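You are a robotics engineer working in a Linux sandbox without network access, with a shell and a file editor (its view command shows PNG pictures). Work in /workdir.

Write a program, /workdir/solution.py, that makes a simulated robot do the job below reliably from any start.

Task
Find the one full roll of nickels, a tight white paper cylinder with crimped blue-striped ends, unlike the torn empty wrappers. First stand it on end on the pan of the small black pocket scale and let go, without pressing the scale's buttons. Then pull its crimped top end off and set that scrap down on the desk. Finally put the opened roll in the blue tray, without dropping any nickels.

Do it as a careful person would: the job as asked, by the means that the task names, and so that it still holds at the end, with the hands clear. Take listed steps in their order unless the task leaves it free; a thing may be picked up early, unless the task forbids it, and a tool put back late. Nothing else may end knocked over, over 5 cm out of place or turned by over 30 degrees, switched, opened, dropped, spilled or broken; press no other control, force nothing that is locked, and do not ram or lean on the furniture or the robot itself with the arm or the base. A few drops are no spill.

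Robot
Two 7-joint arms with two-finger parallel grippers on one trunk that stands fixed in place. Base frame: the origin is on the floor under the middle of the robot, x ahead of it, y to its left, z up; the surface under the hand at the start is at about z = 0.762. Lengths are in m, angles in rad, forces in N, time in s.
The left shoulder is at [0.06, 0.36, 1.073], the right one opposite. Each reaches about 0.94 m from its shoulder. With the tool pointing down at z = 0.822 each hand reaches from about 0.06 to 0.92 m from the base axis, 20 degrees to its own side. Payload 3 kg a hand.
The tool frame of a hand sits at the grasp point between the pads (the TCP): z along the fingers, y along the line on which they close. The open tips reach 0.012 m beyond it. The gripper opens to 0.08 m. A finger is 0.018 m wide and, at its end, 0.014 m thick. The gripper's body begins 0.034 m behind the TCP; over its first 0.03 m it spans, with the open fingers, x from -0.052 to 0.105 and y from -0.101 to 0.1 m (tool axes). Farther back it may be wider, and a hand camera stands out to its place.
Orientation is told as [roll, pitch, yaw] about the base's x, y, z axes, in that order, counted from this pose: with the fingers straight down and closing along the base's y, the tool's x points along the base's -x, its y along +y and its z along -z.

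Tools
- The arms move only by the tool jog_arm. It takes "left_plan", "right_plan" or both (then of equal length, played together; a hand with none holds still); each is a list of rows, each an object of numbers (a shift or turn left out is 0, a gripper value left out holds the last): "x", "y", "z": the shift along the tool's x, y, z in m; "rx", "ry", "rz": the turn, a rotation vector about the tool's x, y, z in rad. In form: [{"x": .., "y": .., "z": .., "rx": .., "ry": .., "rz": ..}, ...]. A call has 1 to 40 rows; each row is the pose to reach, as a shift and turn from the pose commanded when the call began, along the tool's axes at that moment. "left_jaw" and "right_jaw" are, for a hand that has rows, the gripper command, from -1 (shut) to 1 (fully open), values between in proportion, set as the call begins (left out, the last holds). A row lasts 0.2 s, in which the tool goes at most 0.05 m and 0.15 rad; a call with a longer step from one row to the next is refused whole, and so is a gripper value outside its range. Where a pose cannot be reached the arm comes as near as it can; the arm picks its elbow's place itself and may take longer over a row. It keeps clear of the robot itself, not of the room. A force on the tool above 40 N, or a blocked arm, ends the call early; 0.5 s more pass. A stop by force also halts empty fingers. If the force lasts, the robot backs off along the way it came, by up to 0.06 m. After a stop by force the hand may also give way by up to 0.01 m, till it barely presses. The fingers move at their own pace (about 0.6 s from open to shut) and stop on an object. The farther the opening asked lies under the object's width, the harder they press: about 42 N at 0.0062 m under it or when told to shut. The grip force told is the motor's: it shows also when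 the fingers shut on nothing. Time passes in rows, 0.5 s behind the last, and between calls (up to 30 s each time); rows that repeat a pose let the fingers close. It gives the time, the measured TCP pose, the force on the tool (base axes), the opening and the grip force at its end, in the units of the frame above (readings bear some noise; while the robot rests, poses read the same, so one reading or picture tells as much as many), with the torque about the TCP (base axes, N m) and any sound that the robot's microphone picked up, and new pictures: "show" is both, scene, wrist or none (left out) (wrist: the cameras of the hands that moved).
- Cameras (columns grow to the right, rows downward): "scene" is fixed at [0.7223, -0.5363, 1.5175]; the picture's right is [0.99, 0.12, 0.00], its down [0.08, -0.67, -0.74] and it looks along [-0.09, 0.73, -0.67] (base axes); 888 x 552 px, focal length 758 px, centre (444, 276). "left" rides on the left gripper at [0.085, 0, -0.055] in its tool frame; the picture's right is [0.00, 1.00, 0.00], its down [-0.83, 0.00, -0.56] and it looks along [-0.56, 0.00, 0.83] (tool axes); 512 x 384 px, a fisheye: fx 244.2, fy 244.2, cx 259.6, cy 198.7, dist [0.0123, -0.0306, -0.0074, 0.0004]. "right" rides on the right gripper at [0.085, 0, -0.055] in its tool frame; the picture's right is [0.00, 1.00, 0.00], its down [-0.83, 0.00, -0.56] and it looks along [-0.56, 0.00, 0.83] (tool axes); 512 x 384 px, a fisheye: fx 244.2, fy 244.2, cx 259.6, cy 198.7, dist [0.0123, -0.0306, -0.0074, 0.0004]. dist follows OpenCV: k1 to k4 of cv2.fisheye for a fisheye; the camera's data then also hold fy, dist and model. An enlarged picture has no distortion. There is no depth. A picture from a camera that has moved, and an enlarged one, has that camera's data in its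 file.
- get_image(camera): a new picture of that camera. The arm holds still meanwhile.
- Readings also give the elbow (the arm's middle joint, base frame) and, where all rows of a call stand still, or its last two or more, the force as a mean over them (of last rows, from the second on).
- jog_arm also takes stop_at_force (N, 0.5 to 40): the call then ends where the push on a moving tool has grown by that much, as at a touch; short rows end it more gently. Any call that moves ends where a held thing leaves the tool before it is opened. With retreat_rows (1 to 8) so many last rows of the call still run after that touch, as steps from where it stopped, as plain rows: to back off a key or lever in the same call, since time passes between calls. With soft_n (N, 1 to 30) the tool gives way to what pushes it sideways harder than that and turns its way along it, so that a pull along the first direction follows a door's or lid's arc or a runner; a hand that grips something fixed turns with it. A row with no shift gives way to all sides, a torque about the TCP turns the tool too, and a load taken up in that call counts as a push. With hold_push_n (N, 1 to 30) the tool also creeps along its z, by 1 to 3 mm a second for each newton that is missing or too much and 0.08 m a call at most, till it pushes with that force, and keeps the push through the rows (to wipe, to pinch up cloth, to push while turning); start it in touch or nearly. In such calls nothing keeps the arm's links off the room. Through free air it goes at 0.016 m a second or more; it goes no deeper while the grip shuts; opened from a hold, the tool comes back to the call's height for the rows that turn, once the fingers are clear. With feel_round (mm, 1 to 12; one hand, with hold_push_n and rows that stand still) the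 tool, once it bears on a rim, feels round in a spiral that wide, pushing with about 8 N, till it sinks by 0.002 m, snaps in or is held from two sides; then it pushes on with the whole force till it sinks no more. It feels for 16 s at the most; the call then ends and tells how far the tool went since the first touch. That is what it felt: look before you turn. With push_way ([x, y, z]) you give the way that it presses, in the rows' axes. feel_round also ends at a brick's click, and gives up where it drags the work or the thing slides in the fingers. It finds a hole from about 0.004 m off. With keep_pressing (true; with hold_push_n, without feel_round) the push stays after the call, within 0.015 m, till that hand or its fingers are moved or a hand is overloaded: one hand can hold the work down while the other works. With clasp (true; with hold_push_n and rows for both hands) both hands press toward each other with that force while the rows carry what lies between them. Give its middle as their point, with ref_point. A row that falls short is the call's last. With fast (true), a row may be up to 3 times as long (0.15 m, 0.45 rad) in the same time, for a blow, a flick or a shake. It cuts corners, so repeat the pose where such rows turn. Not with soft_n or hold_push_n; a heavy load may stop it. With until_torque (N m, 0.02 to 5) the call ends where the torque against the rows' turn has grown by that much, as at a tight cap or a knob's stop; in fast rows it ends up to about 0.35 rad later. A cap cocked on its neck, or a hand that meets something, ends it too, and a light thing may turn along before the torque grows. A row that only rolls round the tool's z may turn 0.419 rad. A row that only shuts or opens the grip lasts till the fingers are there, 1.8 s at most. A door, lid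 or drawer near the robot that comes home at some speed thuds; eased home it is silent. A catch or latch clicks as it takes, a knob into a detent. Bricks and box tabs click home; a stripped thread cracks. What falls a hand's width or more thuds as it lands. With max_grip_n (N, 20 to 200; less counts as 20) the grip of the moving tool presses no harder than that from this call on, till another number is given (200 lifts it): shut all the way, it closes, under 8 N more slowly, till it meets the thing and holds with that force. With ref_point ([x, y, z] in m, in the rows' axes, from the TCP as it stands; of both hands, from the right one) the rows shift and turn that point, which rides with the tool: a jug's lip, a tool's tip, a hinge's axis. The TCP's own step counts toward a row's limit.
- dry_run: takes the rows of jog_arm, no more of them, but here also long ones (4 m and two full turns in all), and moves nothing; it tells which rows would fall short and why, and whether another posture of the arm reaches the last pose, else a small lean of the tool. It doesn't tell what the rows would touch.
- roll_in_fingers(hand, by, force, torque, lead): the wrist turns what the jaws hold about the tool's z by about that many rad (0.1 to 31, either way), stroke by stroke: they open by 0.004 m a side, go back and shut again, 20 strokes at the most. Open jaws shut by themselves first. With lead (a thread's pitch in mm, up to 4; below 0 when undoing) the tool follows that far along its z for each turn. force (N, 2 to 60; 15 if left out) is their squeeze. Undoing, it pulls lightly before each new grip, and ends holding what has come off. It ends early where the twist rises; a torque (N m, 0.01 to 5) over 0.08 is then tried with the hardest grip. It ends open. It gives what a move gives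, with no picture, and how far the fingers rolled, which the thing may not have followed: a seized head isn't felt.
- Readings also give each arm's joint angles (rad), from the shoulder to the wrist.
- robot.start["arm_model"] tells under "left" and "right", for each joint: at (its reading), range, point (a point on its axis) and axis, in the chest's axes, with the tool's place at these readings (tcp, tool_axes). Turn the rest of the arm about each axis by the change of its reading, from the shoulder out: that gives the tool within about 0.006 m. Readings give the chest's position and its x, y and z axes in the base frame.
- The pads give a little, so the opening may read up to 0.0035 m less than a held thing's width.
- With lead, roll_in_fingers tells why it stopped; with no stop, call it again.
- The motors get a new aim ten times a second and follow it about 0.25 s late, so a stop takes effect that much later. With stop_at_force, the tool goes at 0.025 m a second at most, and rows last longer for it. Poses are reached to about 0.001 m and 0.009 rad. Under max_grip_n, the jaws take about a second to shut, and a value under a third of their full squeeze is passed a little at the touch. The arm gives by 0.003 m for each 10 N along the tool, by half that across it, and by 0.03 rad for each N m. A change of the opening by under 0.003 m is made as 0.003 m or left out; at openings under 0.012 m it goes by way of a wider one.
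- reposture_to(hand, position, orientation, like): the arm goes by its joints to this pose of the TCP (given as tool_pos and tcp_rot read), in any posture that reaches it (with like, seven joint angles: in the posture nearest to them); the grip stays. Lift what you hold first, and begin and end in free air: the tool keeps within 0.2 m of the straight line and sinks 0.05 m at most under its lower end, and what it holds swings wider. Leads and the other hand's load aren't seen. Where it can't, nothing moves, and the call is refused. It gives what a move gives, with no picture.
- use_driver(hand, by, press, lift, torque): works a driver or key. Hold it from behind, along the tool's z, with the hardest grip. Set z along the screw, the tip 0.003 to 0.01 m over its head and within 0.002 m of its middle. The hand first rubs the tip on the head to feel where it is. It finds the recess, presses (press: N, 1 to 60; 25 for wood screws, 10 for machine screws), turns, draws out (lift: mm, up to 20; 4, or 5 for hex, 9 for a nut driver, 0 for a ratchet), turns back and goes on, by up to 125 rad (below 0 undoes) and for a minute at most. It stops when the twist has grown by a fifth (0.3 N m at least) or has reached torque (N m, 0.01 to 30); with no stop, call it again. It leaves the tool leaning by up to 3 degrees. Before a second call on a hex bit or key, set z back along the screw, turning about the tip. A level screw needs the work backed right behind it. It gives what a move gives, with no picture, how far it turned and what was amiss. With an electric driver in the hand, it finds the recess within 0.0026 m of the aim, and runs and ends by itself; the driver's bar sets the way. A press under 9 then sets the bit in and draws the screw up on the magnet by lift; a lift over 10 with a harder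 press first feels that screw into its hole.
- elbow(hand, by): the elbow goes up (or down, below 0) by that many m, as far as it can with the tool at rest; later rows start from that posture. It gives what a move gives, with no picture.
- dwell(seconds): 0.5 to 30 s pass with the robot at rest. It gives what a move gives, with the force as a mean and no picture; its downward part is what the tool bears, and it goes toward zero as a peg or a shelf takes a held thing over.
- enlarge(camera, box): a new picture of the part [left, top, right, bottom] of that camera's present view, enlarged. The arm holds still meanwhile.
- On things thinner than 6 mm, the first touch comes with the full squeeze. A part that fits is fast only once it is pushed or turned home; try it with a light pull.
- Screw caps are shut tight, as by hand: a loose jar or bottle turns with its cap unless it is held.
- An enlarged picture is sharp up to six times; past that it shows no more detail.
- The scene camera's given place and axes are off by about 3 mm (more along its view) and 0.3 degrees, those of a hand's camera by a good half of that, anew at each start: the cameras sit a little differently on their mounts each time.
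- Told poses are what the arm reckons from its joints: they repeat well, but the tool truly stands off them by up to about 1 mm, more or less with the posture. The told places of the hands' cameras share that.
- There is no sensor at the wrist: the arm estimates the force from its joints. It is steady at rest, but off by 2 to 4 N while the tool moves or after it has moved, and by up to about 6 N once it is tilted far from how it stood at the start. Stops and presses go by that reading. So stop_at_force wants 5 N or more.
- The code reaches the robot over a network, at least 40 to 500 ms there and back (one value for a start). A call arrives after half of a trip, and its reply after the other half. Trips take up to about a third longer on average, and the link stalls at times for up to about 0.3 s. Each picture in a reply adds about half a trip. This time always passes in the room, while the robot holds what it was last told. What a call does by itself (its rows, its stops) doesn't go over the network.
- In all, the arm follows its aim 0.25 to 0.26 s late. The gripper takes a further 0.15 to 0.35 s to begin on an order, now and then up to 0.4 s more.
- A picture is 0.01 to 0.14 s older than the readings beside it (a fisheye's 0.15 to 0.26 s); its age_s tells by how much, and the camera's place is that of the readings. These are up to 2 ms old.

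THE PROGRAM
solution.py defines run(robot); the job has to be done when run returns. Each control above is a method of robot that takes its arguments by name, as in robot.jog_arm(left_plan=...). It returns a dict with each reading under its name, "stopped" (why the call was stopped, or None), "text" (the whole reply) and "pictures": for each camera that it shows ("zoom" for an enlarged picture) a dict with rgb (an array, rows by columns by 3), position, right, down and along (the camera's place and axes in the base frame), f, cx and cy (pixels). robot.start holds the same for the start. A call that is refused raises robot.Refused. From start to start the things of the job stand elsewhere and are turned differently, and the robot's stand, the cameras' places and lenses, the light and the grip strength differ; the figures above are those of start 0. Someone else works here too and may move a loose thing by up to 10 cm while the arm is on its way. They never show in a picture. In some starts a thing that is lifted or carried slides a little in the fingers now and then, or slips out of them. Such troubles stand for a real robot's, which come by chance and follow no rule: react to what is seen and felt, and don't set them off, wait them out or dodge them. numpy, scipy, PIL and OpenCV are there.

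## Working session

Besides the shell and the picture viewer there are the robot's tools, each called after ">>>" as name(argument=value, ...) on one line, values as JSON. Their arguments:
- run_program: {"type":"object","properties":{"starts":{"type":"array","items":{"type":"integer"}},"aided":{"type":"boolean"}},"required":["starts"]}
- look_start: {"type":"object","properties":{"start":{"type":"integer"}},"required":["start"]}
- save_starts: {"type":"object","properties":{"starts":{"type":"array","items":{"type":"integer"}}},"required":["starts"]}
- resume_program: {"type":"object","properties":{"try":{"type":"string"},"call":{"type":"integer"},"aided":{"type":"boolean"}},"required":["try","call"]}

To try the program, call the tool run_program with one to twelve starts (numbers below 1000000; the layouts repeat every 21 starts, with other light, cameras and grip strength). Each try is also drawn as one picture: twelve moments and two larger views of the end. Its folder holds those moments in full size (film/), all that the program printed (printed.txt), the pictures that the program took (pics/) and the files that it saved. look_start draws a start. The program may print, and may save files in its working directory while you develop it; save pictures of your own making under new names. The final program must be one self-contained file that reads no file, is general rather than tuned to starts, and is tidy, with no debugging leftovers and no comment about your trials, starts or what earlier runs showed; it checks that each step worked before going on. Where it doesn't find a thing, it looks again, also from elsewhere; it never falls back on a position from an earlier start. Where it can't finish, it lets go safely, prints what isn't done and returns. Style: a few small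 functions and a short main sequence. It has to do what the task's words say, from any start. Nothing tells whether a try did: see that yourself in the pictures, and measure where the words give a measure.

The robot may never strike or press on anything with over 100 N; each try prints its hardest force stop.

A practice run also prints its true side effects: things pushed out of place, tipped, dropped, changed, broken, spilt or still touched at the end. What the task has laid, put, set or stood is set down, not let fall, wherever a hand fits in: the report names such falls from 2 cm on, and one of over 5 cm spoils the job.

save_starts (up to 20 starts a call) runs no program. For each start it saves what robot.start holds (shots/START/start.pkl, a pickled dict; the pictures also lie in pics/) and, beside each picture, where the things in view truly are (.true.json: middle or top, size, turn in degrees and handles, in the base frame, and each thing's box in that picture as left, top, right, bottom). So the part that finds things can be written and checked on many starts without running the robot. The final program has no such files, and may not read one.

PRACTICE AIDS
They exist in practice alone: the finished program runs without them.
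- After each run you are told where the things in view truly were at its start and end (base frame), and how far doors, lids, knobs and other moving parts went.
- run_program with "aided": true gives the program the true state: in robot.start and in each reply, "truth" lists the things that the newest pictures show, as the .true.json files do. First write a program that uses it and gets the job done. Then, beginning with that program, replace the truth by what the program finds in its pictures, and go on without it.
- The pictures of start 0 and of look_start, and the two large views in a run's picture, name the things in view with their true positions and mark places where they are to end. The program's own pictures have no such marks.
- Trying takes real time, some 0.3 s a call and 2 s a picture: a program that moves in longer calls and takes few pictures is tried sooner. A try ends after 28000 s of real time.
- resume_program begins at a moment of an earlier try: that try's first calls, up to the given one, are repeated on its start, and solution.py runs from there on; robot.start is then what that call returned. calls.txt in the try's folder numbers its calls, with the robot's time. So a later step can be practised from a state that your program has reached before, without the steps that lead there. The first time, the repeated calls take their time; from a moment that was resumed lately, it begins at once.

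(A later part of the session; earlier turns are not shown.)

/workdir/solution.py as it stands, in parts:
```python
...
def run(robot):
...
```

View /tmp/s.png

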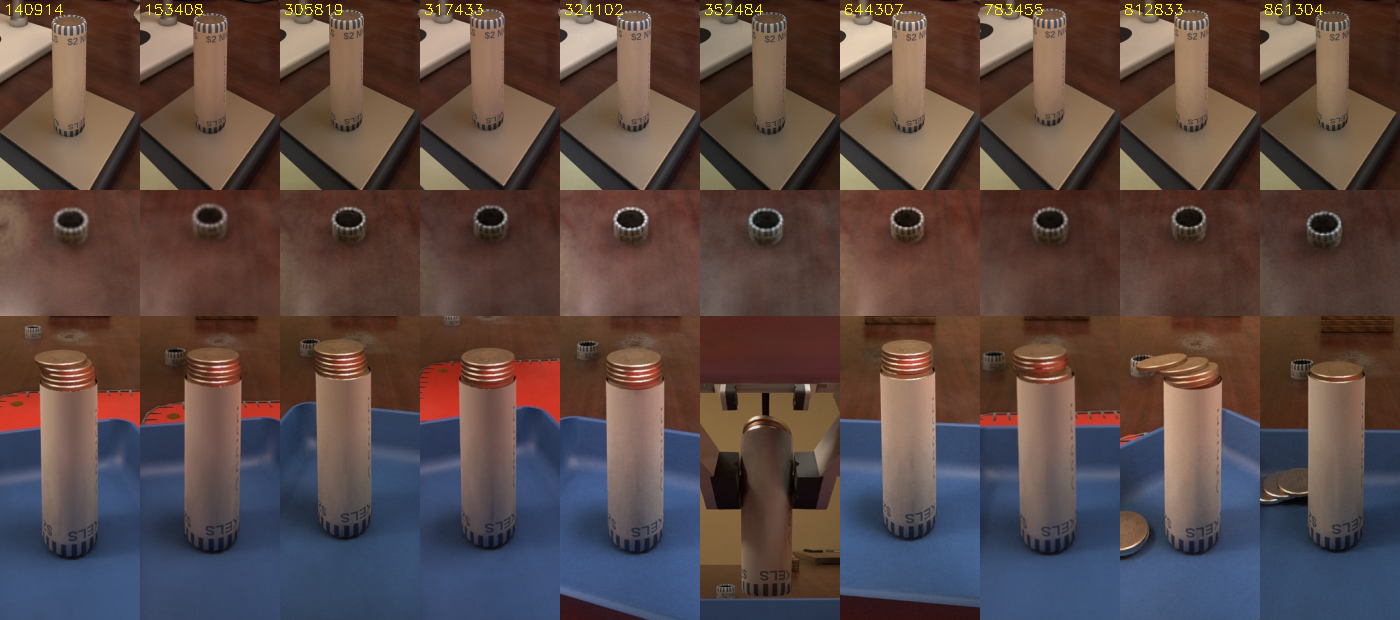

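View /workdir/runs/037_start352484/film.png

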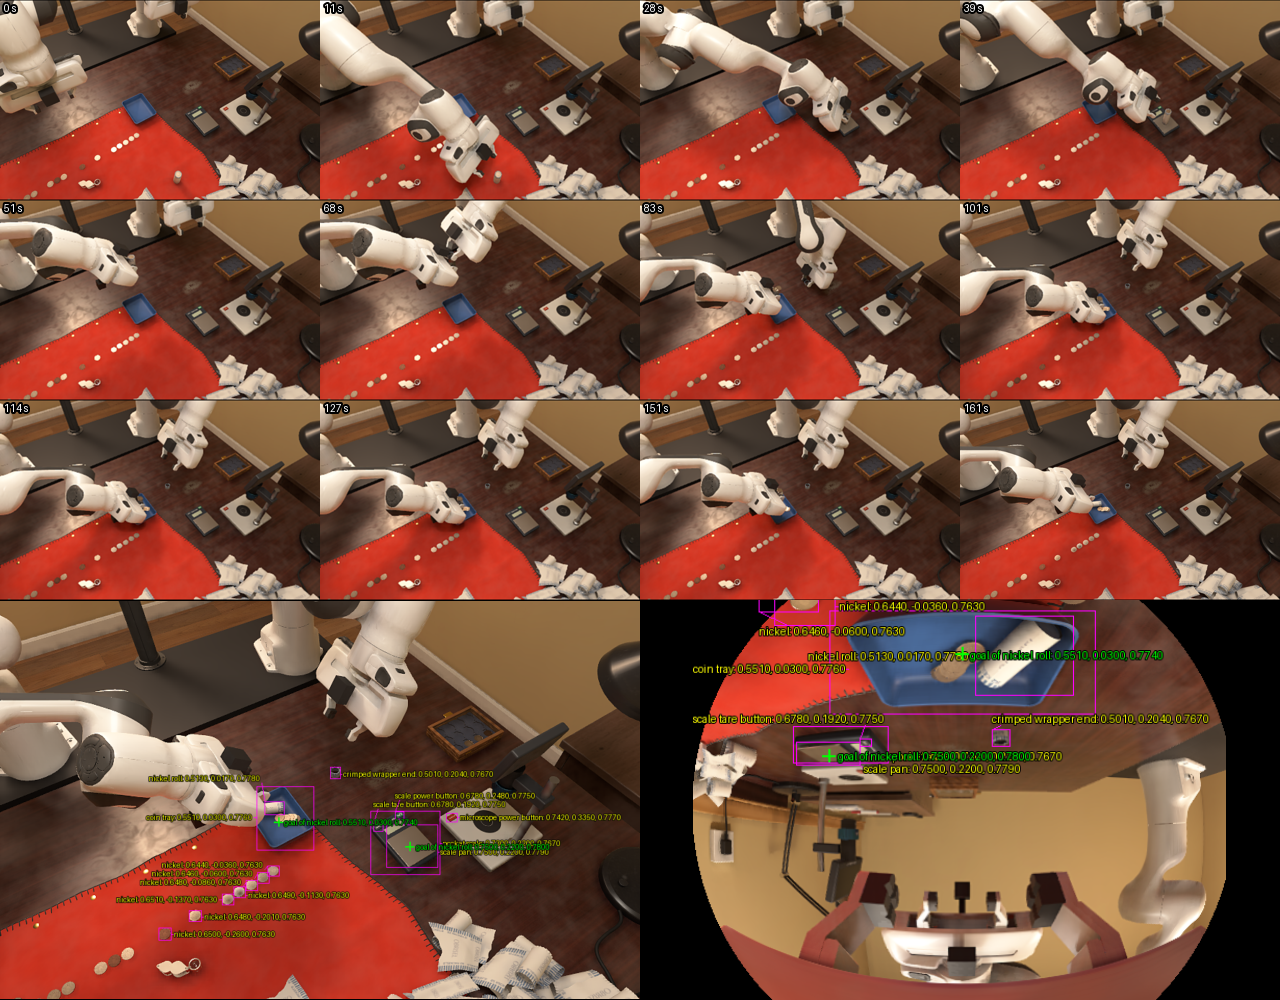

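```bash
cd /workdir; ls -la dev; ls runs | sed 's/_start.*//' | uniq -c; cat dev/NOTES* 2>/dev/null | head -100
```

```text
total 3884
drwxr-xr-x 2 agent agent    4096 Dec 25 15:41 .
drwxr-xr-x 7 agent agent    4096 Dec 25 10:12 ..
-rw-r--r-- 1 agent agent    5274 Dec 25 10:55 aided.py
-rw-r--r-- 1 agent agent    3055 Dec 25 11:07 aided_lib.py
-rw-r--r-- 1 agent agent     184 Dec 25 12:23 cat.py
-rw-r--r-- 1 agent agent     641 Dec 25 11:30 data.py
-rw-r--r-- 1 agent agent     645 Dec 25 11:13 exp1.py
-rw-r--r-- 1 agent agent    1899 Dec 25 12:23 exp_head.py
-rw-r--r-- 1 agent agent    1191 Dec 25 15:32 final.py
-rw-r--r-- 1 agent agent    1268 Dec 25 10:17 grid.py
-rw-r--r-- 1 agent agent     597 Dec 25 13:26 harness1.py
-rw-r--r-- 1 agent agent     621 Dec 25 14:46 harness2.py
-rw-r--r-- 1 agent agent     643 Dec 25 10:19 k2.py
-rw-r--r-- 1 agent agent    1853 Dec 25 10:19 kin.py
-rw-r--r-- 1 agent agent    3028 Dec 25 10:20 lib0.py
-rw-r--r-- 1 agent agent 1327202 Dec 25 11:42 m.png
-rw-r--r-- 1 agent agent 2360248 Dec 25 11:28 m2.png
-rw-r--r-- 1 agent agent   25993 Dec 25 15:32 main.py
-rw-r--r-- 1 agent agent   23998 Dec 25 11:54 main_v1.py
-rw-r--r-- 1 agent agent   24885 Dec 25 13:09 main_v2.py
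-rw-r--r-- 1 agent agent   25090 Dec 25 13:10 main_v3.py
-rw-r--r-- 1 agent agent   25399 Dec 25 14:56 main_v4.py
-rw-r--r-- 1 agent agent   25993 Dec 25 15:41 main_v5.py
-rw-r--r-- 1 agent agent     598 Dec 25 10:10 mont.py
-rw-r--r-- 1 agent agent    1225 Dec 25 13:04 quiet.py
-rw-r--r-- 1 agent agent     767 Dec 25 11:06 sheet.py
lrwxrwxrwx 1 agent agent       8 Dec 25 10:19 shots -> ../shots
-rw-r--r-- 1 agent agent     953 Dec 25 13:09 stacks.py
-rw-r--r-- 1 agent agent     905 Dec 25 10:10 summ.py
-rw-r--r-- 1 agent agent    2712 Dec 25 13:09 tail.py
-rw-r--r-- 1 agent agent    1225 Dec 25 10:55 track.py
-rw-r--r-- 1 agent agent    7387 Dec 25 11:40 vis.py
-rw-r--r-- 1 agent agent    1750 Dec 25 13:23 wb.py
-rw-r--r-- 1 agent agent    1798 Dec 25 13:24 wb2.py
-rw-r--r-- 1 agent agent     931 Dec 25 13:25 wb3.py
      1 003
      1 004
      1 005
      1 006
      1 007
      1 008
      6 009
      8 010
      1 011
      1 012
      1 013
      1 014
      1 015
      2 016
      1 017
      1 018
      1 019
      1 020
      1 021
      1 022
      1 023
      1 024
      6 025
     10 026
      6 027
      2 028
      3 029
      3 030
     11 031
     10 032
      1 033
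      1 034
      1 035
     11 036
     10 037
```

```bash
cd /workdir && python3 - <<'E'
import cv2,glob,numpy as np
rows=[]
for s in ['352484','812833','861304']:
    d=f'runs/037_start{s}/pics/'
    F=sorted(glob.glob(d+'*.png'))
    F=[f for f in F if 47<=int(f.split('/')[-1][:3])<=83][:9]
    print(s,[f.split('/')[-1] for f in F])
    ims=[]
    for f in F:
        im=cv2.imread(f)[::-1,::-1]
        im=cv2.resize(im,(260,260)).copy(); cv2.putText(im,f.split('/')[-1][:-4],(3,14),0,0.5,(0,255,255),1)
        ims.append(im)
    while len(ims)<9: ims.append(np.zeros((260,260,3),np.uint8))
    rows.append(np.hstack(ims[2:9]))
cv2.imwrite('/tmp/f.png',np.vstack(rows))
E
```

```text
352484 ['047_zoom.png', '049_left.png', '052_zoom.png', '053_zoom.png', '064_left.png', '074_left.png', '077_zoom.png', '079_left.png']
812833 ['047_zoom.png', '049_left.png', '052_zoom.png', '053_zoom.png', '065_left.png', '075_left.png', '077_zoom.png', '080_left.png']
861304 ['048_zoom.png', '051_left.png', '053_zoom.png', '054_zoom.png', '065_left.png', '077_left.png', '079_zoom.png', '081_left.png']
```

View /tmp/f.png

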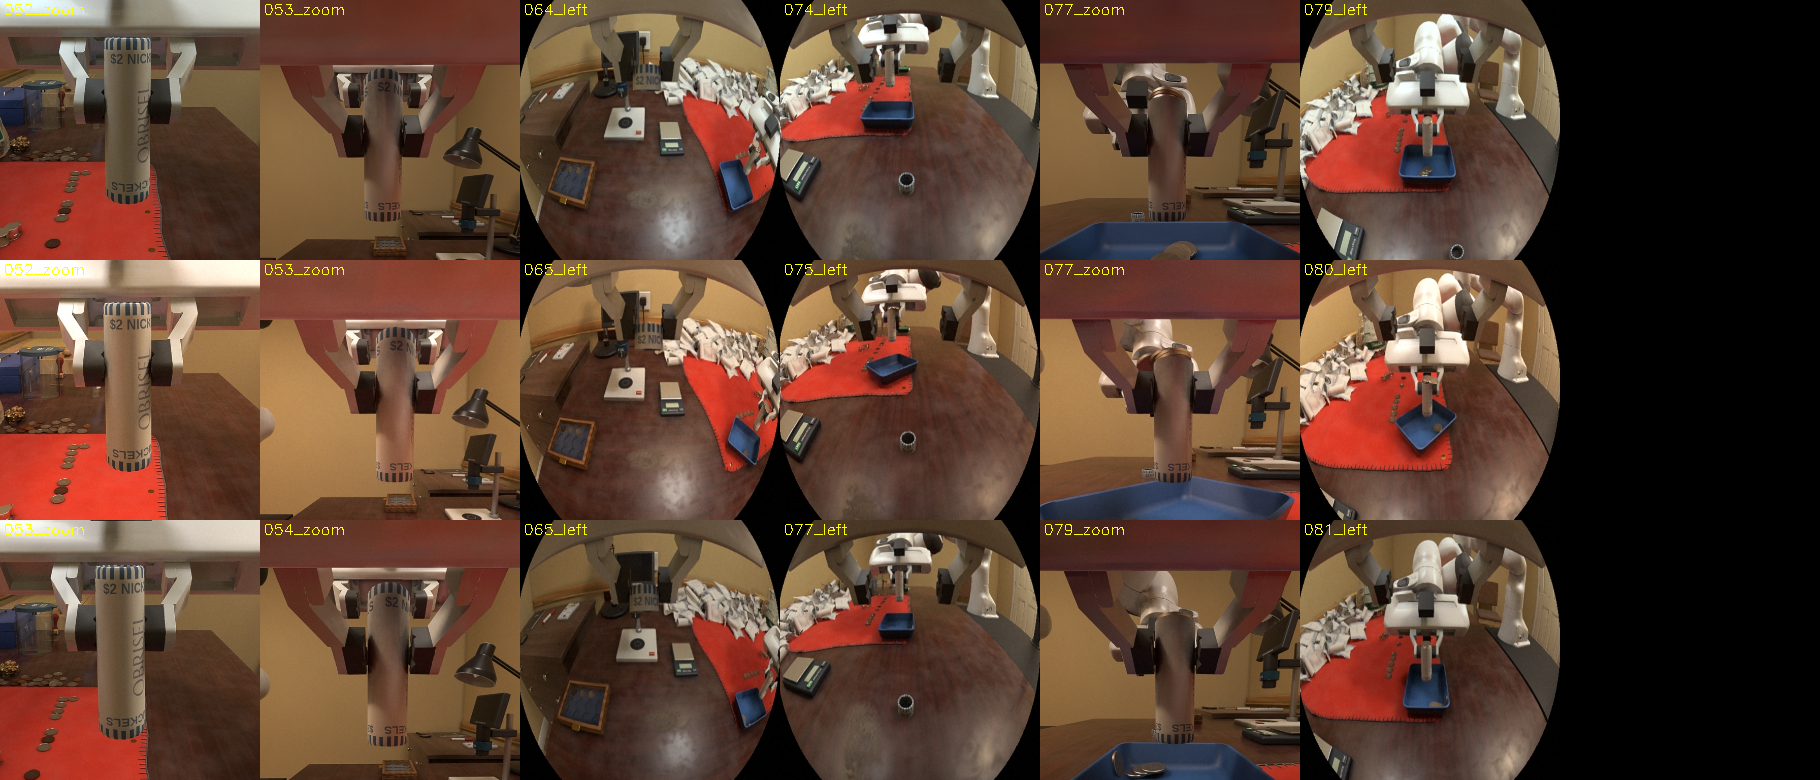

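```bash
cd /workdir/dev && for f in exp_head.py exp1.py quiet.py stacks.py tail.py track.py cat.py; do echo "=== $f"; cat $f; done
```

```text
=== exp_head.py

def setup(robot):
    st = dict(robot.start); pics = {}
    for c in ('left', 'right', 'scene'):
        r = robot.get_image(camera=c); pics.update(r['pictures'])
    st['pictures'] = pics
    class R:
        def __getattr__(s, n): return st if n == 'start' else getattr(robot, n)
    return Bot(R()), {t['name']: t for t in r.get('truth') or []}
IM = []
def shot(bot, top, label, cams=('right', 'left'), rad=0.025):
    for c in cams:
        p = bot.zoom(c, top, rad)
        im = cv2.resize(p['rgb'], (320, 320))[::-1, ::-1, ::-1].copy()
        cv2.putText(im, f'{label} {c[0]}', (3, 14), 0, 0.5, (0, 255, 255), 1); IM.append(im)
def sheet(name, cols):
    ims = IM + [np.zeros_like(IM[0])] * (-len(IM) % cols)
    cv2.imwrite(name, np.vstack([np.hstack(ims[i:i + cols]) for i in range(0, len(ims), cols)]))
def say(bot, label):
    r = bot.reply
    print(label, r['time'], r['left_tool_pos'], r['right_tool_pos'], 'F', r['left_wrist_force'], r['right_wrist_force'], r['stopped'] or '', [l for l in r['text'].split('\n') if l.startswith('heard')] or '')
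def quick(r, top):
    for c in ('right', 'left'):
        p = r['pictures'][c]; u, v = np.ravel(pixels(p, top[None])).astype(int); h = int(p['f'] * 0.025 / np.linalg.norm(top - p['position']))
        im = cv2.resize(np.ascontiguousarray(p['rgb'][max(v - h, 0):v + h, u - h:u + h]), (320, 320), interpolation=cv2.INTER_CUBIC)[::-1, ::-1, ::-1].copy()
        cv2.putText(im, f"{c} {p.get('age_s')}", (3, 14), 0, 0.5, (0, 255, 255), 1); IM.append(im)
def rows(bot, hand, shifts):
    F = bot.aim[hand][1]
    return [dict(zip('xyz', (F.T @ np.asarray(s, float)).tolist())) for s in shifts]
def both(bot, L, R, **k):
    r = bot.robot.jog_arm(left_plan=rows(bot, 'left', L), right_plan=rows(bot, 'right', R), **k); bot.reply = r
    for h, s in (('left', L), ('right', R)): bot.aim[h] = (bot.aim[h][0] + s[-1], bot.aim[h][1])
    return r
=== exp1.py
def run(robot):
    import sys;sys.stdout=open('out.txt','w',buffering=1)
    b=B(robot);b.T={};b.pic={}
    for c in('left',):look(b,'x',c)
    M=np.array([0.55,0,0.83]);gl,L=b.cmd['left']
    for d in (0.015,0.016,0.017,0.018,0.019):
        r=go(b,'left',gl+d*UP,L,step=0.001,stop_at_force=22)
        print(d,r['left_tool_pos'],r['right_tool_pos'],r['left_wrist_force'],r['right_wrist_force'],r['left_torque'],r['right_torque'])
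        zoom(b,'d%d'%(d*1000),'left',M+0.075*UP,0.028)
    r=go(b,'left',gl+0.019*UP-0.04*L[:,2],L,step=0.005,stop_at_force=22)
    zoom(b,'d99','left',M+0.075*UP,0.028)
    pickle.dump(LOG,open('log.pkl','wb'))
=== quiet.py
import sys,re,glob,numpy as np
np.set_printoptions(precision=1,suppress=True,linewidth=200)
for d in sorted(f for a in sys.argv[1:] for f in glob.glob(f'/workdir/runs/{a}*')):
    tcp={};tag='';first=[];grips=[];trays=[];pans=[];stops=[]
    for l in open(d+'/out.txt'):
        m=re.match(r'\d+ [\d.]+ (\S+) (left|right) \[([^\]]*)\]',l)
        if m:
            tcp[m[2]]=np.array(m[3].split(','),float)
            if 'touch_down' in m[1] and 'stopped' in l: stops.append(round(1000*tcp[m[2]][2]))
            continue
        m=re.match(r'\d+ +pic (\S+)',l)
        if m: tag=m[1];continue
        m=re.match(r' +-> (\w+) \[([^\]]*)\]',l)
        if m:
            v=np.array(m[2].split(),float)
            if m[1]=='fit_roll':
                if tag.startswith('stand_on_scale.hold_roll') and 'check' not in tag: first.append(v[:2])
                if 'check_grip' in tag: grips.append(round(1000*(tcp['right'][2]-(v[2]-v[5]*.0397)),1))
            elif 'spot_tray' in tag: trays.append(v[:2])
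            elif 'spot_scale' in tag: pans.append(v[:2])
    sp=lambda a:round(1000*np.ptp(np.array(a),axis=0).max())
    print(d.split('/')[-1],'roll',sp(first),'tray',sp(trays),'pan',sp(pans),'grip',*grips,'stops',*stops)
=== stacks.py
# contact sheet of the coin stack after release in the tray (cropped, upright) + one-line summaries
import sys,pickle,cv2,numpy as np,glob,re
ims=[]
for d in sorted(f for a in sys.argv[1:] for f in glob.glob(f'/workdir/runs/{a}*')):
    L=pickle.load(open(d+'/log.pkl','rb')); out=open(d+'/out.txt').read()
    es=[e for e in L if e['tag'].startswith(('stand_in_tray.stand_down','stand_in_tray.find_roll'))]
    print(d.split('/')[-1], re.findall(r'heard: [a-z, ]+',out), re.findall(r'SETBACK (.*)',out))
    if not es: continue
    im=cv2.imdecode(es[0]['pic']['rgb'],1)[::-1,::-1,::-1]; h,w=im.shape[:2]
    im=cv2.resize(im[int(.1*h):int(.92*h),int(.28*w):int(.72*w)],(200,372),interpolation=cv2.INTER_AREA).copy()
    cv2.putText(im,d.split('start')[-1],(3,14),0,0.5,(0,255,255),1);ims.append(im)
n=min(len(ims),6); ims+=[np.zeros_like(ims[0])]*(-len(ims)%n)
cv2.imwrite('/tmp/s.png',np.vstack([np.hstack(ims[i:i+n]) for i in range(0,len(ims),n)]))
=== tail.py


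# ---- dev logging
import pickle as _pk, sys as _sys, traceback as _tb, inspect as _ins
np.set_printoptions(precision=4, suppress=True, linewidth=220)
_LOG = []
_OUT = None
def _p(*a): print(*a, file=_OUT)
class _Proxy:
    def __init__(s, r):
        s._r = r; s.start = r.start; s.Refused = r.Refused; s.last = r.start; s.n = 0; s.T = {}
        s._log('start', r.start)
    def _log(s, tag, r):
        for cam, p in r['pictures'].items():
            q = dict(p); q['rgb'] = cv2.imencode('.png', p['rgb'])[1]
            ps = {h: (np.array(s.last[h+'_tool_pos']), Rotation.from_euler('xyz', s.last[h+'_tcp_rot']).as_matrix() @ np.diag([-1., 1, -1])) for h in HANDS}
            _LOG.append(dict(tag=tag, cam=cam, pic=q, truth=r.get('truth'), n=s.n, **ps))
        T = {t['name']: t for t in r.get('truth') or []}; s.T.update(T)
        return [(n[:7], T[n].get('centre') or T[n].get('top'), T[n].get('tilt')) for n in ('nickel roll', 'crimped wrapper end', 'coin tray', 'scale pan') if n in T]
    def __getattr__(s, name):
        def call(**k):
            st = [f.function for f in _ins.stack(0) if f.function not in ('call', 'follow', 'move', 'shift', 'look', 'zoom', 'attempt', 'run', '_run', '<lambda>', 'close_look')]
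            st = st[:st.index('<module>')] if '<module>' in st else st
            st = [f for f in st if f in globals() or f == 'jaws']
            tag = '.'.join(st[::-1])
            r = getattr(s._r, name)(**k); s.n += 1
            if name == 'jog_arm':
                s.last = r; h = 'left' if 'left_plan' in k else 'right'
                _p(s.n, r['time'], tag, h, r[h+'_tool_pos'], 'gap', r[h+'_finger_gap'], r[h+'_grip_force'], 'F', r['left_wrist_force'], r['right_wrist_force'], r['stopped'] or '', [l for l in r['text'].split('\n') if l.startswith('heard')] or '')
            elif 'pictures' in r:
                _p(s.n, '   pic', tag, k.get('camera'), s._log(tag + ':' + k.get('camera', ''), r))
            return r
        return call
def _wrap(name):
    f = globals()[name]
    def g(*a, **k):
        r = f(*a, **k); _p('      ->', name, r); return r
    globals()[name] = g
for _n in ('fit_roll', 'fit_flat', 'spot_bare_desk'): _wrap(_n)
def _sb(self, *a):
    Exception.__init__(self, *a); _p('SETBACK', *a); print('setback', *a)
Setback.__init__ = _sb
_run = run
def run(robot):
    global _OUT
    _OUT = open('out.txt', 'w', buffering=1)
    try: _run(_Proxy(robot))
    finally: _pk.dump(_LOG, open('log.pkl', 'wb'))
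_cl = cluttered
def cluttered(picture, points):
    r = _cl(picture, points)
    if r.size < 400: _p('      scrap', r.mean(), 'beside', _cl(picture, points + [0.05, 0, 0]).mean(), _cl(picture, points - [0.05, 0, 0]).mean())
    return r
=== track.py
import sys,pickle,numpy as np
np.set_printoptions(precision=1,suppress=True,linewidth=220)
for d in sys.argv[1:]:
    L=pickle.load(open(d+'/log.pkl','rb'));last={};out=[]
    prev=None
    for e in L:
        T={t['name']:t for t in e['truth'] or []}
        for n in('coin tray','scale pan'):
            if n in T:
                c=np.array(T[n].get('centre') or T[n]['top'])[:2]
                if n in last and np.linalg.norm(c-last[n])>0.004:out.append(f"{e['tag']} MOVED {n} {1000*(c-last[n])} yaw {T[n].get('yaw')}")
                last[n]=c
        t=e['tag'].split(':')[0]
        if 'nickel roll' in T:
            r=T['nickel roll'];c=np.array(r['centre']);p,R=e['right']
            held=t in('mat_lifted','pan_above','pan_lifted','meet','meet2','pulled','scrap_above','scrap','tray','tray_above')
            v=R.T@(c-p) if held else c
            if prev and prev[0]==held and (np.linalg.norm(v-prev[1])>0.0022 or abs(r['tilt']-prev[2])>2):out.append(f"{t} {'SLID' if held else 'MOVED'} {1000*(v-prev[1])} tilt {prev[2]}->{r['tilt']} at {np.round(c*1000)}")
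            if t.endswith('lifted') and (np.linalg.norm(v)>0.02):out.append(f'{t} off {v*1000}')
            prev=(held,v,r['tilt'])
    print(d,out)
=== cat.py
import sys,cv2,numpy as np,glob
fs=sorted(f for a in sys.argv[1:] for f in glob.glob(f'/workdir/runs/{a}*/steps.png'))
cv2.imwrite('/tmp/s.png',np.vstack([cv2.imread(f) for f in fs]))
```

```bash
cd /workdir/runs && for d in 00[3-8]* 01[1-9]* 02[0-4]* 03[345]*; do echo "== $d $(wc -l < $d/calls.txt) calls; $(wc -c < $d/printed.txt) B; $(ls $d | tr '\n' ' ')"; done
```

```text
== 003_start0 14 calls; 7849 B; calls.txt film film.png pics printed.txt solution.py 
== 004_start0 7 calls; 1825 B; calls.txt film film.png front.pkl pics printed.txt side.pkl solution.py 
== 005_start1 13 calls; 6266 B; calls.txt film film.png pics printed.txt solution.py 
== 006_start1 35 calls; 10699 B; calls.txt film film.png pics printed.txt solution.py 
== 007_start1 49 calls; 7413 B; calls.txt film film.png pics printed.txt solution.py 
== 008_start1 39 calls; 2071 B; calls.txt film film.png pics printed.txt solution.py 
== 011_start12 80 calls; 0 B; calls.txt film film.png log.pkl out.txt pics printed.txt solution.py 
== 012_start12 58 calls; 0 B; calls.txt film film.png log.pkl out.txt pics printed.txt solution.py 
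== 013_start6 58 calls; 0 B; calls.txt film film.png log.pkl out.txt pics printed.txt solution.py 
== 014_start2 58 calls; 0 B; calls.txt film film.png log.pkl out.txt pics printed.txt solution.py 
== 015_start15 83 calls; 276 B; calls.txt film film.png log.pkl out.txt pics printed.txt solution.py 
== 016_start16 66 calls; 6 B; calls.txt film film.png log.pkl out.txt pics printed.txt solution.py 
== 016_start17 66 calls; 39 B; calls.txt film film.png log.pkl out.txt pics printed.txt solution.py 
== 017_start17 71 calls; 822 B; calls.txt film film.png pics printed.txt solution.py steps.png 
== 018_start17 59 calls; 232 B; calls.txt film film.png pics printed.txt solution.py steps.png 
== 019_start17 52 calls; 209 B; calls.txt film film.png pics printed.txt solution.py steps.png 
== 020_start16 52 calls; 212 B; calls.txt film film.png pics printed.txt solution.py steps.png 
== 021_start17 53 calls; 0 B; calls.txt film film.png pics printed.txt solution.py steps.png 
== 022_start17 53 calls; 0 B; calls.txt film film.png pics printed.txt solution.py steps.png 
== 023_start17 54 calls; 310 B; calls.txt film film.png pics printed.txt solution.py steps.png 
== 024_start16 54 calls; 312 B; calls.txt film film.png pics printed.txt solution.py steps.png 
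== 033_start271118 50 calls; 245 B; calls.txt film film.png pics printed.txt solution.py 
== 034_start271118 60 calls; 304 B; calls.txt film film.png printed.txt solution.py 
== 035_start271118 70 calls; 6 B; calls.txt film film.png log.pkl out.txt pics printed.txt solution.py 
```

```bash
cd /workdir/runs && for d in 017* 018* 019* 020* 021* 023* 024* 033* 034*; do echo "=========== $d"; python3 - "$d" <<'E'
import sys
s=open(sys.argv[1]+'/solution.py').read()
print(s[s.rindex('def run(robot)'):][:1800])
E
cat $d/printed.txt; done
```

```text
=========== 017_start17
def run(robot):
    bot, T = setup(robot)
    top = bot.pose('left')[0] - 0.005 * UP - 0.0035 * LEFT
    at = 0
    for to in (0.008, 0.012, 0.014, 0.015, 0.016, 0.017, 0.018, 0.0205):
        bot.shift('left', (to - at) * UP, step=0.001); at = to
        say(bot, to); shot(bot, top, to)
    sheet('steps.png', 4)

0.008 59.4 [0.5416, -0.0577, 0.8903] [0.5411, -0.0658, 0.854] F [4.8, 0.5, -7.4] [-2.1, -2.0, 4.2]  
0.012 61.5 [0.5415, -0.0575, 0.8968] [0.5412, -0.0653, 0.8509] F [1.9, 0.1, 2.7] [0.5, -1.9, -4.9]  ['heard: pop']
0.014 63.1 [0.5417, -0.0574, 0.8987] [0.5412, -0.0653, 0.851] F [1.6, 0.9, 2.6] [0.6, -2.0, -4.8]  
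0.015 64.5 [0.5417, -0.0576, 0.8998] [0.5412, -0.0653, 0.8509] F [1.8, -0.1, 2.9] [0.6, -2.0, -4.9]  
0.016 65.9 [0.5418, -0.0577, 0.9007] [0.5413, -0.0654, 0.8509] F [1.8, 0.3, 2.7] [0.6, -1.9, -5.3]  
0.017 67.4 [0.5419, -0.0574, 0.9018] [0.5413, -0.0653, 0.8509] F [2.2, 0.5, 2.7] [0.6, -1.9, -5.3]  
0.018 68.8 [0.5418, -0.0574, 0.9028] [0.5412, -0.0653, 0.8509] F [2.0, 0.6, 2.4] [0.6, -1.9, -5.2]  
0.0205 70.4 [0.5417, -0.0576, 0.9046] [0.5412, -0.0653, 0.851] F [2.2, 0.6, 1.6] [0.5, -2.0, -5.2]  
=========== 018_start17
def run(robot):
    bot, T = setup(robot)
    top = bot.pose('left')[0] - 0.005 * UP - 0.0035 * LEFT
    bot.shift('left', 0.013 * UP, step=0.001); say(bot, 13)
    shot(bot, top, 13)
    o, F = bot.aim['left']; d = F.T @ (0.0037 * UP)
    r = robot.jog_arm(left_plan=[dict(x=d[0], y=d[1], z=d[2])], right_plan=[dict(x=0.0)], show='wrist'); bot.reply = r; say(bot, 'x')
    for c in ('right', 'left'):
        p = r['pictures'][c]; u, v = np.ravel(pixels(p, top[None])).astype(int); h = int(p['f'] * 0.025 / np.linalg.norm(top - p['position']))
        im = cv2.resize(np.ascontiguousarray(p['rgb'][v - h:v + h, u - h:u + h]), (320, 320), interpolation=cv2.INTER_CUBIC)[::-1, ::-1, ::-1].copy()
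        print(c, p.get('age_s')); IM.append(im)
    for k in range(8): shot(bot, top, k, ('left',))
    sheet('steps.png', 4)

13 60.4 [0.5411, -0.0579, 0.8978] [0.5411, -0.0655, 0.8506] F [1.8, 0.1, 2.7] [1.4, -2.6, -5.3]  ['heard: pop']
x 61.7 [0.5413, -0.0578, 0.9012] [0.5411, -0.0654, 0.8506] F [1.6, 0.1, 3.1] [1.4, -2.4, -5.5]  
right 0.209
left 0.177
=========== 019_start17
def run(robot):
    bot, T = setup(robot)
    top = bot.pose('left')[0] - 0.005 * UP - 0.0035 * LEFT
    bot.shift('left', 0.012 * UP, step=0.001); say(bot, 12)
    r = robot.jog_arm(left_plan=rows(bot, 'left', [0.014 * UP]), right_plan=[dict(x=0.0)], show='wrist'); bot.reply = r; say(bot, 'x')
    quick(r, top)
    robot.dwell(seconds=1)
    shot(bot, top - 0.005 * UP, 'end')
    sheet('steps.png', 4)

12 60.2 [0.5409, -0.0577, 0.8966] [0.5411, -0.0655, 0.8505] F [2.0, 0.7, 2.8] [0.9, -2.7, -5.2]  ['heard: pop']
x 61.0 [0.5411, -0.0577, 0.9107] [0.5412, -0.0655, 0.8507] F [1.7, 0.7, 2.5] [1.3, -2.2, -5.5]  
=========== 020_start16
def run(robot):
    bot, T = setup(robot)
    top = bot.pose('left')[0] - 0.005 * UP - 0.0035 * LEFT
    bot.shift('left', 0.012 * UP, step=0.001); say(bot, 12)
    r = robot.jog_arm(left_plan=rows(bot, 'left', [0.014 * UP]), right_plan=[dict(x=0.0)], show='wrist'); bot.reply = r; say(bot, 'x')
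    quick(r, top)
    robot.dwell(seconds=1)
    shot(bot, top - 0.005 * UP, 'end')
    sheet('steps.png', 4)

12 58.2 [0.5375, -0.0358, 0.898] [0.5381, -0.0454, 0.8502] F [-2.6, -1.0, 2.4] [-0.2, 0.4, -0.8]  ['heard: pop']
x 59.0 [0.5374, -0.0354, 0.9117] [0.5381, -0.0455, 0.8504] F [-2.5, -1.9, 1.4] [0.3, -0.2, -0.8]  
=========== 021_start17
def run(robot):
    bot, T = setup(robot)
    top = bot.pose('left')[0] - 0.005 * UP - 0.0035 * LEFT
    bot.shift('left', 0.013 * UP, step=0.001)
    shot(bot, top, 13); IM.clear()
    r = robot.jog_arm(left_plan=rows(bot, 'left', [LIFT * UP]), right_plan=[dict(x=0.0)], show='wrist'); bot.reply = r
    quick(r, top)
    shot(bot, top - 0.005 * UP, f'{LIFT}')
    sheet('steps.png', 4)
LIFT=0.0033

=========== 023_start17
def run(robot):
    bot, T = setup(robot)
    top = bot.pose('left')[0] - 0.005 * UP - 0.0035 * LEFT
    up = [0.15 * UP * k / 15 for k in range(1, 16)]
    both(bot, up, up); say(bot, 'up')
    bot.shift('left', 0.012 * UP, step=0.001); say(bot, 12)
    shot(bot, top + 0.15 * UP, 12)
    R = [-0.049 * UP * k for k in (1, 2, 3)]
    both(bot, [R[0], R[1] + 0.009 * UP, R[2] + 0.010 * UP], R); say(bot, 'down')
    shot(bot, top - 0.005 * UP, 'end')
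    sheet('steps.png', 4)

up 60.6 [0.5412, -0.0569, 1.0345] [0.541, -0.0651, 1.0003] F [3.3, 0.0, 3.6] [-0.4, -0.5, -6.2]  
12 63.9 [0.5413, -0.0578, 1.0414] [0.5413, -0.0657, 1.004] F [5.8, -0.5, -6.3] [-2.4, 0.2, 3.6]  
down 65.6 [0.5417, -0.0574, 0.9092] [0.5409, -0.0661, 0.8526] F [2.5, 1.3, 3.0] [0.9, -2.2, -5.1]  ['heard: pop']
=========== 024_start16
def run(robot):
    bot, T = setup(robot)
    top = bot.pose('left')[0] - 0.005 * UP - 0.0035 * LEFT
    up = [0.15 * UP * k / 15 for k in range(1, 16)]
    both(bot, up, up); say(bot, 'up')
    bot.shift('left', 0.012 * UP, step=0.001); say(bot, 12)
    shot(bot, top + 0.15 * UP, 12)
    R = [-0.049 * UP * k for k in (1, 2, 3)]
    both(bot, [R[0], R[1] + 0.009 * UP, R[2] + 0.010 * UP], R); say(bot, 'down')
    shot(bot, top - 0.005 * UP, 'end')
    sheet('steps.png', 4)

up 58.5 [0.5382, -0.0352, 1.0357] [0.538, -0.0451, 0.9999] F [1.9, -3.0, 1.5] [-2.8, 1.9, -0.3]  
12 61.7 [0.5377, -0.0354, 1.0489] [0.5392, -0.0463, 0.9998] F [-1.1, -0.8, 2.9] [-1.0, 0.2, -0.4]  ['heard: pop']
down 63.1 [0.538, -0.0362, 0.9121] [0.5377, -0.0461, 0.8532] F [-0.1, 0.2, -0.1] [-1.0, 0.6, 0.2]  
=========== 033_start271118
def run(robot):
    r = robot.start
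    print({k: r[k] for k in ('time', 'left_tool_pos', 'left_wrist_force', 'left_finger_gap', 'left_grip_force', 'right_wrist_force', 'stopped')})
    print([l for l in r['text'].splitlines() if 'heard' in l or 'stop' in l])
    robot.get_image(camera='right'); robot.enlarge(camera='right', box=[200, 180, 320, 330])
    r = robot.dwell(seconds=0.5)
    print([l for l in r['text'].splitlines() if 'heard' in l or 'stop' in l], r['left_wrist_force'], r['right_wrist_force'])

{'time': 64.4, 'left_tool_pos': [0.5554, -0.0565, 1.0703], 'left_wrist_force': [3.1, -3.0, -4.8], 'left_finger_gap': 0.0222, 'left_grip_force': 23.5, 'right_wrist_force': [0.9, 3.7, 2.7], 'stopped': None}
[]
[] [0.3, -1.7, 1.9] [3.3, 2.6, -3.2]
=========== 034_start271118
def run(robot):
    r = robot.start; z0 = r['left_tool_pos'][2]; f0 = r['left_wrist_force'][2] - r['right_wrist_force'][2]
    c, s = np.cos(np.radians(43)), np.sin(np.radians(43))
    for k in range(1, 15):
        r = robot.jog_arm(left_plan=[{'x': -c * 0.001, 'z': -s * 0.001}])
        print(k, round(1000 * (r['left_tool_pos'][2] - z0), 1), round((f0 - r['left_wrist_force'][2] + r['right_wrist_force'][2]) / 2, 1), r['left_finger_gap'], [l for l in r['text'].splitlines() if 'heard' in l])

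1 0.5 1.5 0.0222 []
2 1.2 2.5 0.0222 []
3 1.6 3.7 0.0222 []
4 2.4 6.6 0.0222 []
5 2.8 6.8 0.0222 []
6 2.9 6.8 0.0222 []
7 3.7 7.6 0.0222 []
8 5.1 8.5 0.0222 []
9 5.0 8.7 0.0222 []
10 6.3 8.6 0.0222 []
11 10.6 -0.8 0.0222 ['heard: pop']
12 10.3 0.3 0.0222 []
13 13.1 -0.1 0.0222 []
14 14.1 -0.2 0.0222 []
```

View /workdir/runs/017_start17/steps.png

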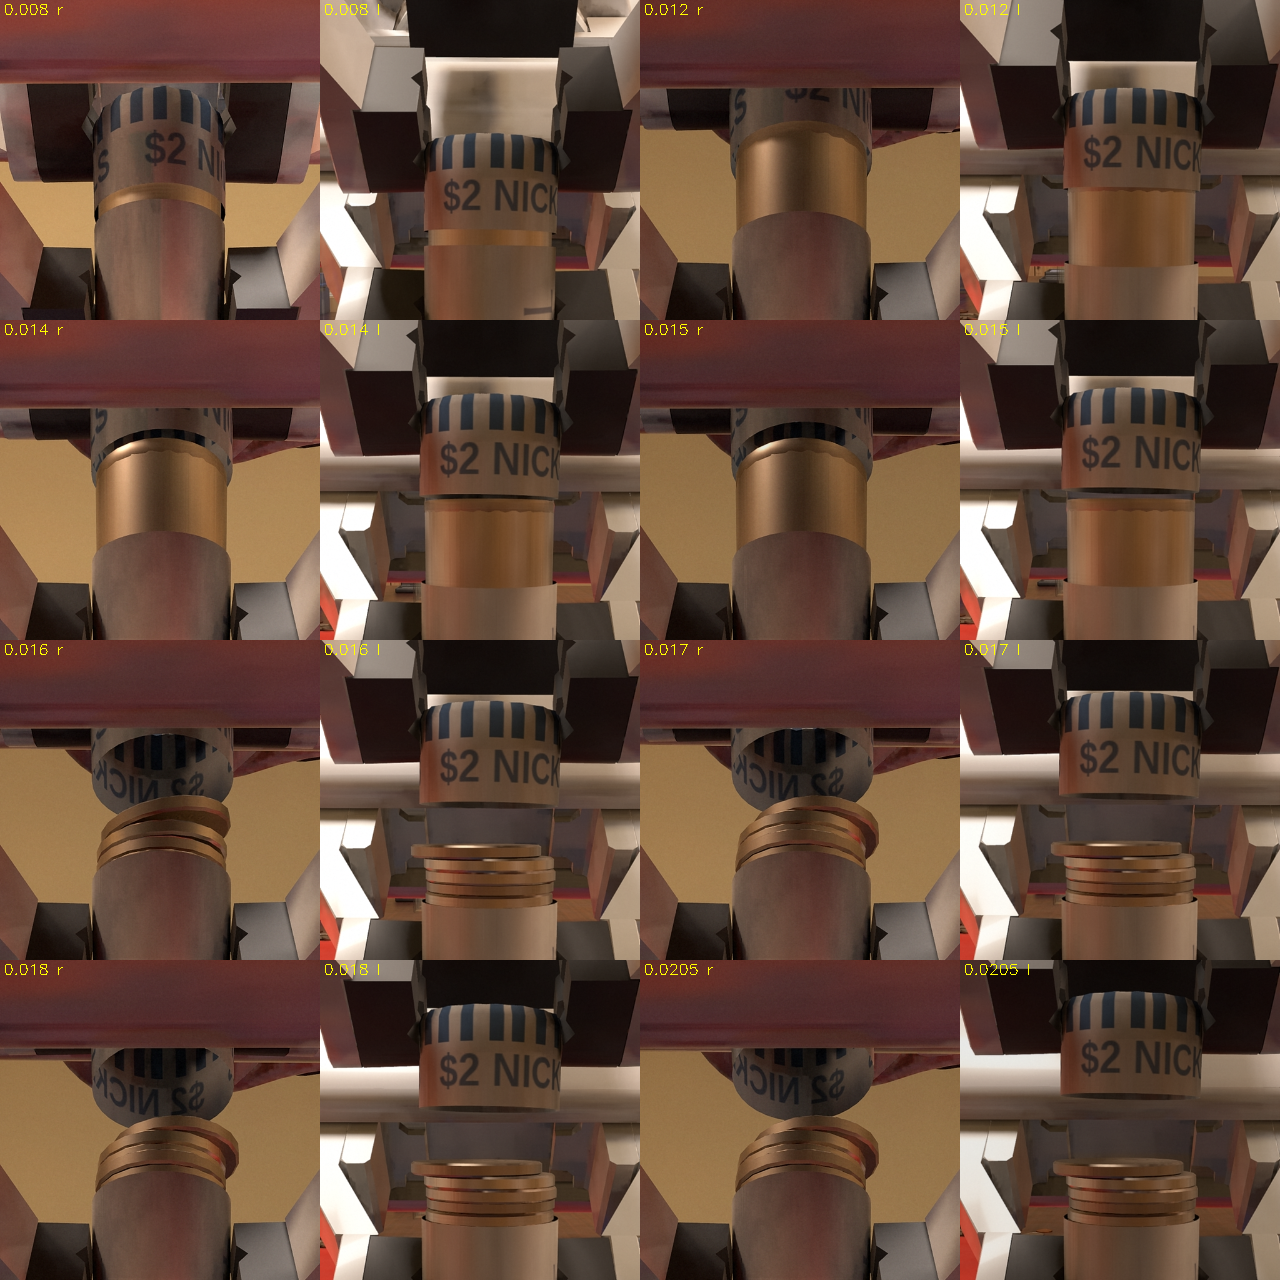

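```bash
cd /workdir && python3 - <<'E'
import cv2,glob,numpy as np
rows=[]
for a in ['018','019','020','021','022','023','024']:
    im=cv2.imread(glob.glob(f'runs/{a}*/steps.png')[0])[:320]
    im=cv2.resize(im,(720,180),interpolation=cv2.INTER_AREA).copy(); cv2.putText(im,a,(3,170),0,0.6,(0,255,0),2)
    rows.append(im)
rows.append(np.zeros_like(rows[0]))
cv2.imwrite('/tmp/f.png',np.hstack([np.vstack(rows[:4]),np.vstack(rows[4:])]))
E
tail -3 runs/022*/solution.py; diff <(sed -n '/^def pinch_and_pull/,/^# ---/p' dev/main_v4.py) <(sed -n '/^def pinch_and_pull/,/^# ---/p' dev/main_v5.py); for v in 1 2 3; do echo v$v; sed -n '/^def pinch_and_pull/,/^# ---/p' dev/main_v$v.py; done
```

```text
    shot(bot, top - 0.005 * UP, f'{LIFT}')
    sheet('steps.png', 4)
LIFT=0.0044
10,12c10,11
<     if bot.holds('left'):
<         bot.shift('left', 0.011 * roll[3:], step=0.001, stop=18)
<     if 'pop' not in bot.heard:
---
>     rise = draw_loose(bot, pinch, roll[3:])
>     if rise is None:
14,15c13,14
<     down = np.r_[-UP, 0, 0, 0]
<     bot.follow({'left': np.outer([0.049, 0.088, 0.136], down), 'right': np.outer([0.049, 0.098, 0.147], down)})
---
>     sink, parted, down = np.array([0.049, 0.088, 0.136]), np.array([0.011, 0.021, 0.022]), np.r_[-UP, 0, 0, 0]
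>     bot.follow({'left': np.outer(sink, down), 'right': np.outer(sink + parted - rise, down)})
v1
v2
def pinch_and_pull(bot):
    """Pinch the roll's top with the left finger tips and pull it clear.

    Both hands sink as the end comes free, so that the bared coins settle softly on the roll.
    """
    roll = bot.held()
    pinch = roll[:3] + (LENGTH / 2 + bot.pinch_height) * roll[3:] + 0.0035 * LEFT
    bot.move('left', pinch + 0.03 * LEFT, step=0.015)
    if bot.move('left', pinch, step=0.005, stop=8):
        bot.jaws('left', -1)
    if bot.holds('left') and bot.shift('left', 0.011 * roll[3:], step=0.001, stop=18):
        down = np.r_[-UP, 0, 0, 0]
        bot.follow({'left': np.outer([0.049, 0.088, 0.136], down), 'right': np.outer([0.049, 0.098, 0.147], down)})


def step_back(bot):
    """Take empty hands clear of the things on the desk."""
    for hand in HANDS:
        if not bot.holds(hand) and bot.aim[hand][0][2] < 0.9:
            release(bot, hand)
            bot.shift(hand, 0.06 * UP)


# ---------------------------------------------------------------- the job
v3
def pinch_and_pull(bot):
    """Pinch the roll's top with the left finger tips and pull it clear; tell whether it came off.

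    Both hands sink as the end comes free, so that the bared coins settle softly on the roll.
    """
    roll = bot.held()
    pinch = roll[:3] + (LENGTH / 2 + bot.pinch_height) * roll[3:] + 0.0035 * LEFT
    if bot.move('left', pinch + 0.03 * LEFT, step=0.015) and bot.move('left', pinch, step=0.005, stop=8):
        bot.jaws('left', -1)
    if bot.holds('left') and bot.shift('left', 0.011 * roll[3:], step=0.001, stop=18):
        down = np.r_[-UP, 0, 0, 0]
        bot.follow({'left': np.outer([0.049, 0.088, 0.136], down), 'right': np.outer([0.049, 0.098, 0.147], down)})
    return 'pop' in bot.heard and bot.holds('left')


# ---------------------------------------------------------------- the job
```

View /tmp/f.png

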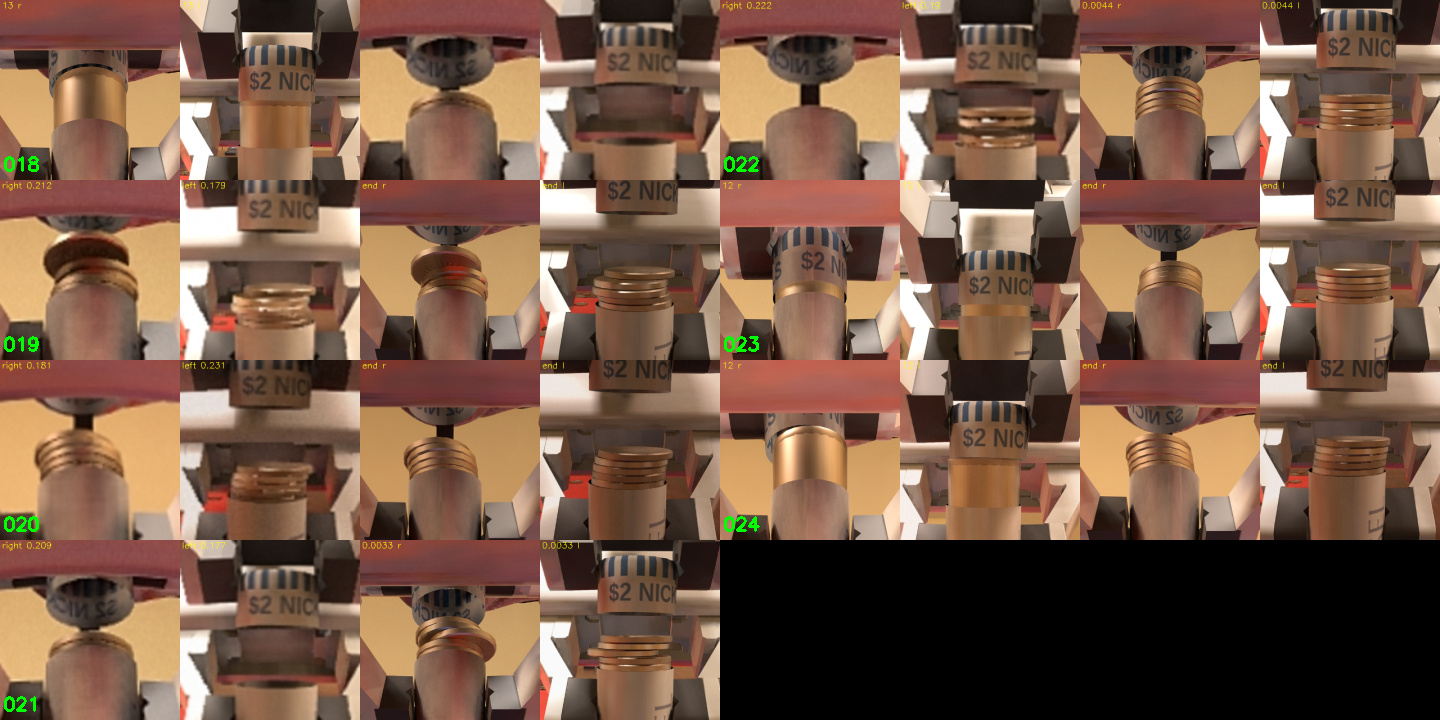

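```bash
cd /workdir/runs && python3 - <<'E'
import glob,numpy as np
for d in sorted(glob.glob('036*')+glob.glob('037*')):
    C=[l.split() for l in open(d+'/calls.txt') if l[0].isdigit()]
    t=[float(c[1]) for c in C]; n=[c[3] for c in C]
    i=[k for k in range(1,len(n)) if n[k]=='enlarge' and n[k-1]=='enlarge'][-1]
    j=next(k for k in range(i,len(n)) if n[k]=='get_image')
    print(d, len(C), 'after call',C[i][0], np.round(np.diff(t[i:j+1]),1))
E
head -3 037_start352484/calls.txt
```

```text
036_start161989 70 after call 43 [1.4 1.9 2.2 2.9 1.2 1.9 4.4 0. ]
036_start203438 70 after call 43 [2.  2.  2.4 3.8 1.4 3.  4.6 0.3]
036_start293678 71 after call 43 [1.8 2.3 2.4 3.2 1.3 1.4 2.2 4.5 0.3]
036_start400314 70 after call 43 [1.5 2.  2.7 3.6 2.  2.1 4.4 0.1]
036_start484441 70 after call 43 [1.5 2.1 2.2 2.8 1.2 2.  4.6 0.1]
036_start498223 70 after call 43 [1.5 2.2 2.3 3.7 2.  2.1 4.7 0.2]
036_start576749 70 after call 43 [1.3 2.  2.2 2.8 1.1 2.  4.4 0.1]
036_start688374 70 after call 43 [1.7 2.1 2.4 3.8 2.1 2.2 4.5 0.3]
036_start740188 70 after call 43 [1.9 2.1 2.3 3.7 1.4 2.9 4.6 0.2]
036_start776876 70 after call 43 [1.6 2.  2.1 3.2 1.2 2.  4.3 0.1]
036_start800289 70 after call 43 [1.8 2.1 2.2 3.3 1.4 2.1 4.6 0.2]
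037_start140914 70 after call 43 [1.4 2.1 2.2 3.  1.4 2.  4.4 0.1]
037_start153408 70 after call 43 [1.4 2.  2.3 3.  1.2 2.  4.5 0.1]
037_start305819 70 after call 43 [1.5 2.  2.1 2.9 1.2 2.  4.5 0.1]
037_start317433 70 after call 43 [1.7 2.1 2.2 3.2 1.4 2.1 4.5 0.1]
037_start324102 70 after call 43 [1.9 2.2 2.6 3.2 1.5 2.2 4.7 0.2]
037_start352484 108 after call 43 [1.8 2.3 2.4 3.3 1.5 2.2 4.6 0.3]
037_start644307 72 after call 43 [1.7 2.  2.3 3.  1.3 2.  4.6 0.2]
037_start783455 70 after call 43 [1.3 2.  2.3 2.9 1.4 2.  4.4 0.1]
037_start812833 73 after call 43 [1.8 2.2 2.5 3.1 1.2 1.3 2.1 4.6 0.2]
037_start861304 72 after call 43 [2.  2.5 2.8 3.2 1.6 2.5 4.8 0.8]
1 1.5 s jog_arm
2 1.7 s get_image
3 3.5 s jog_arm
```

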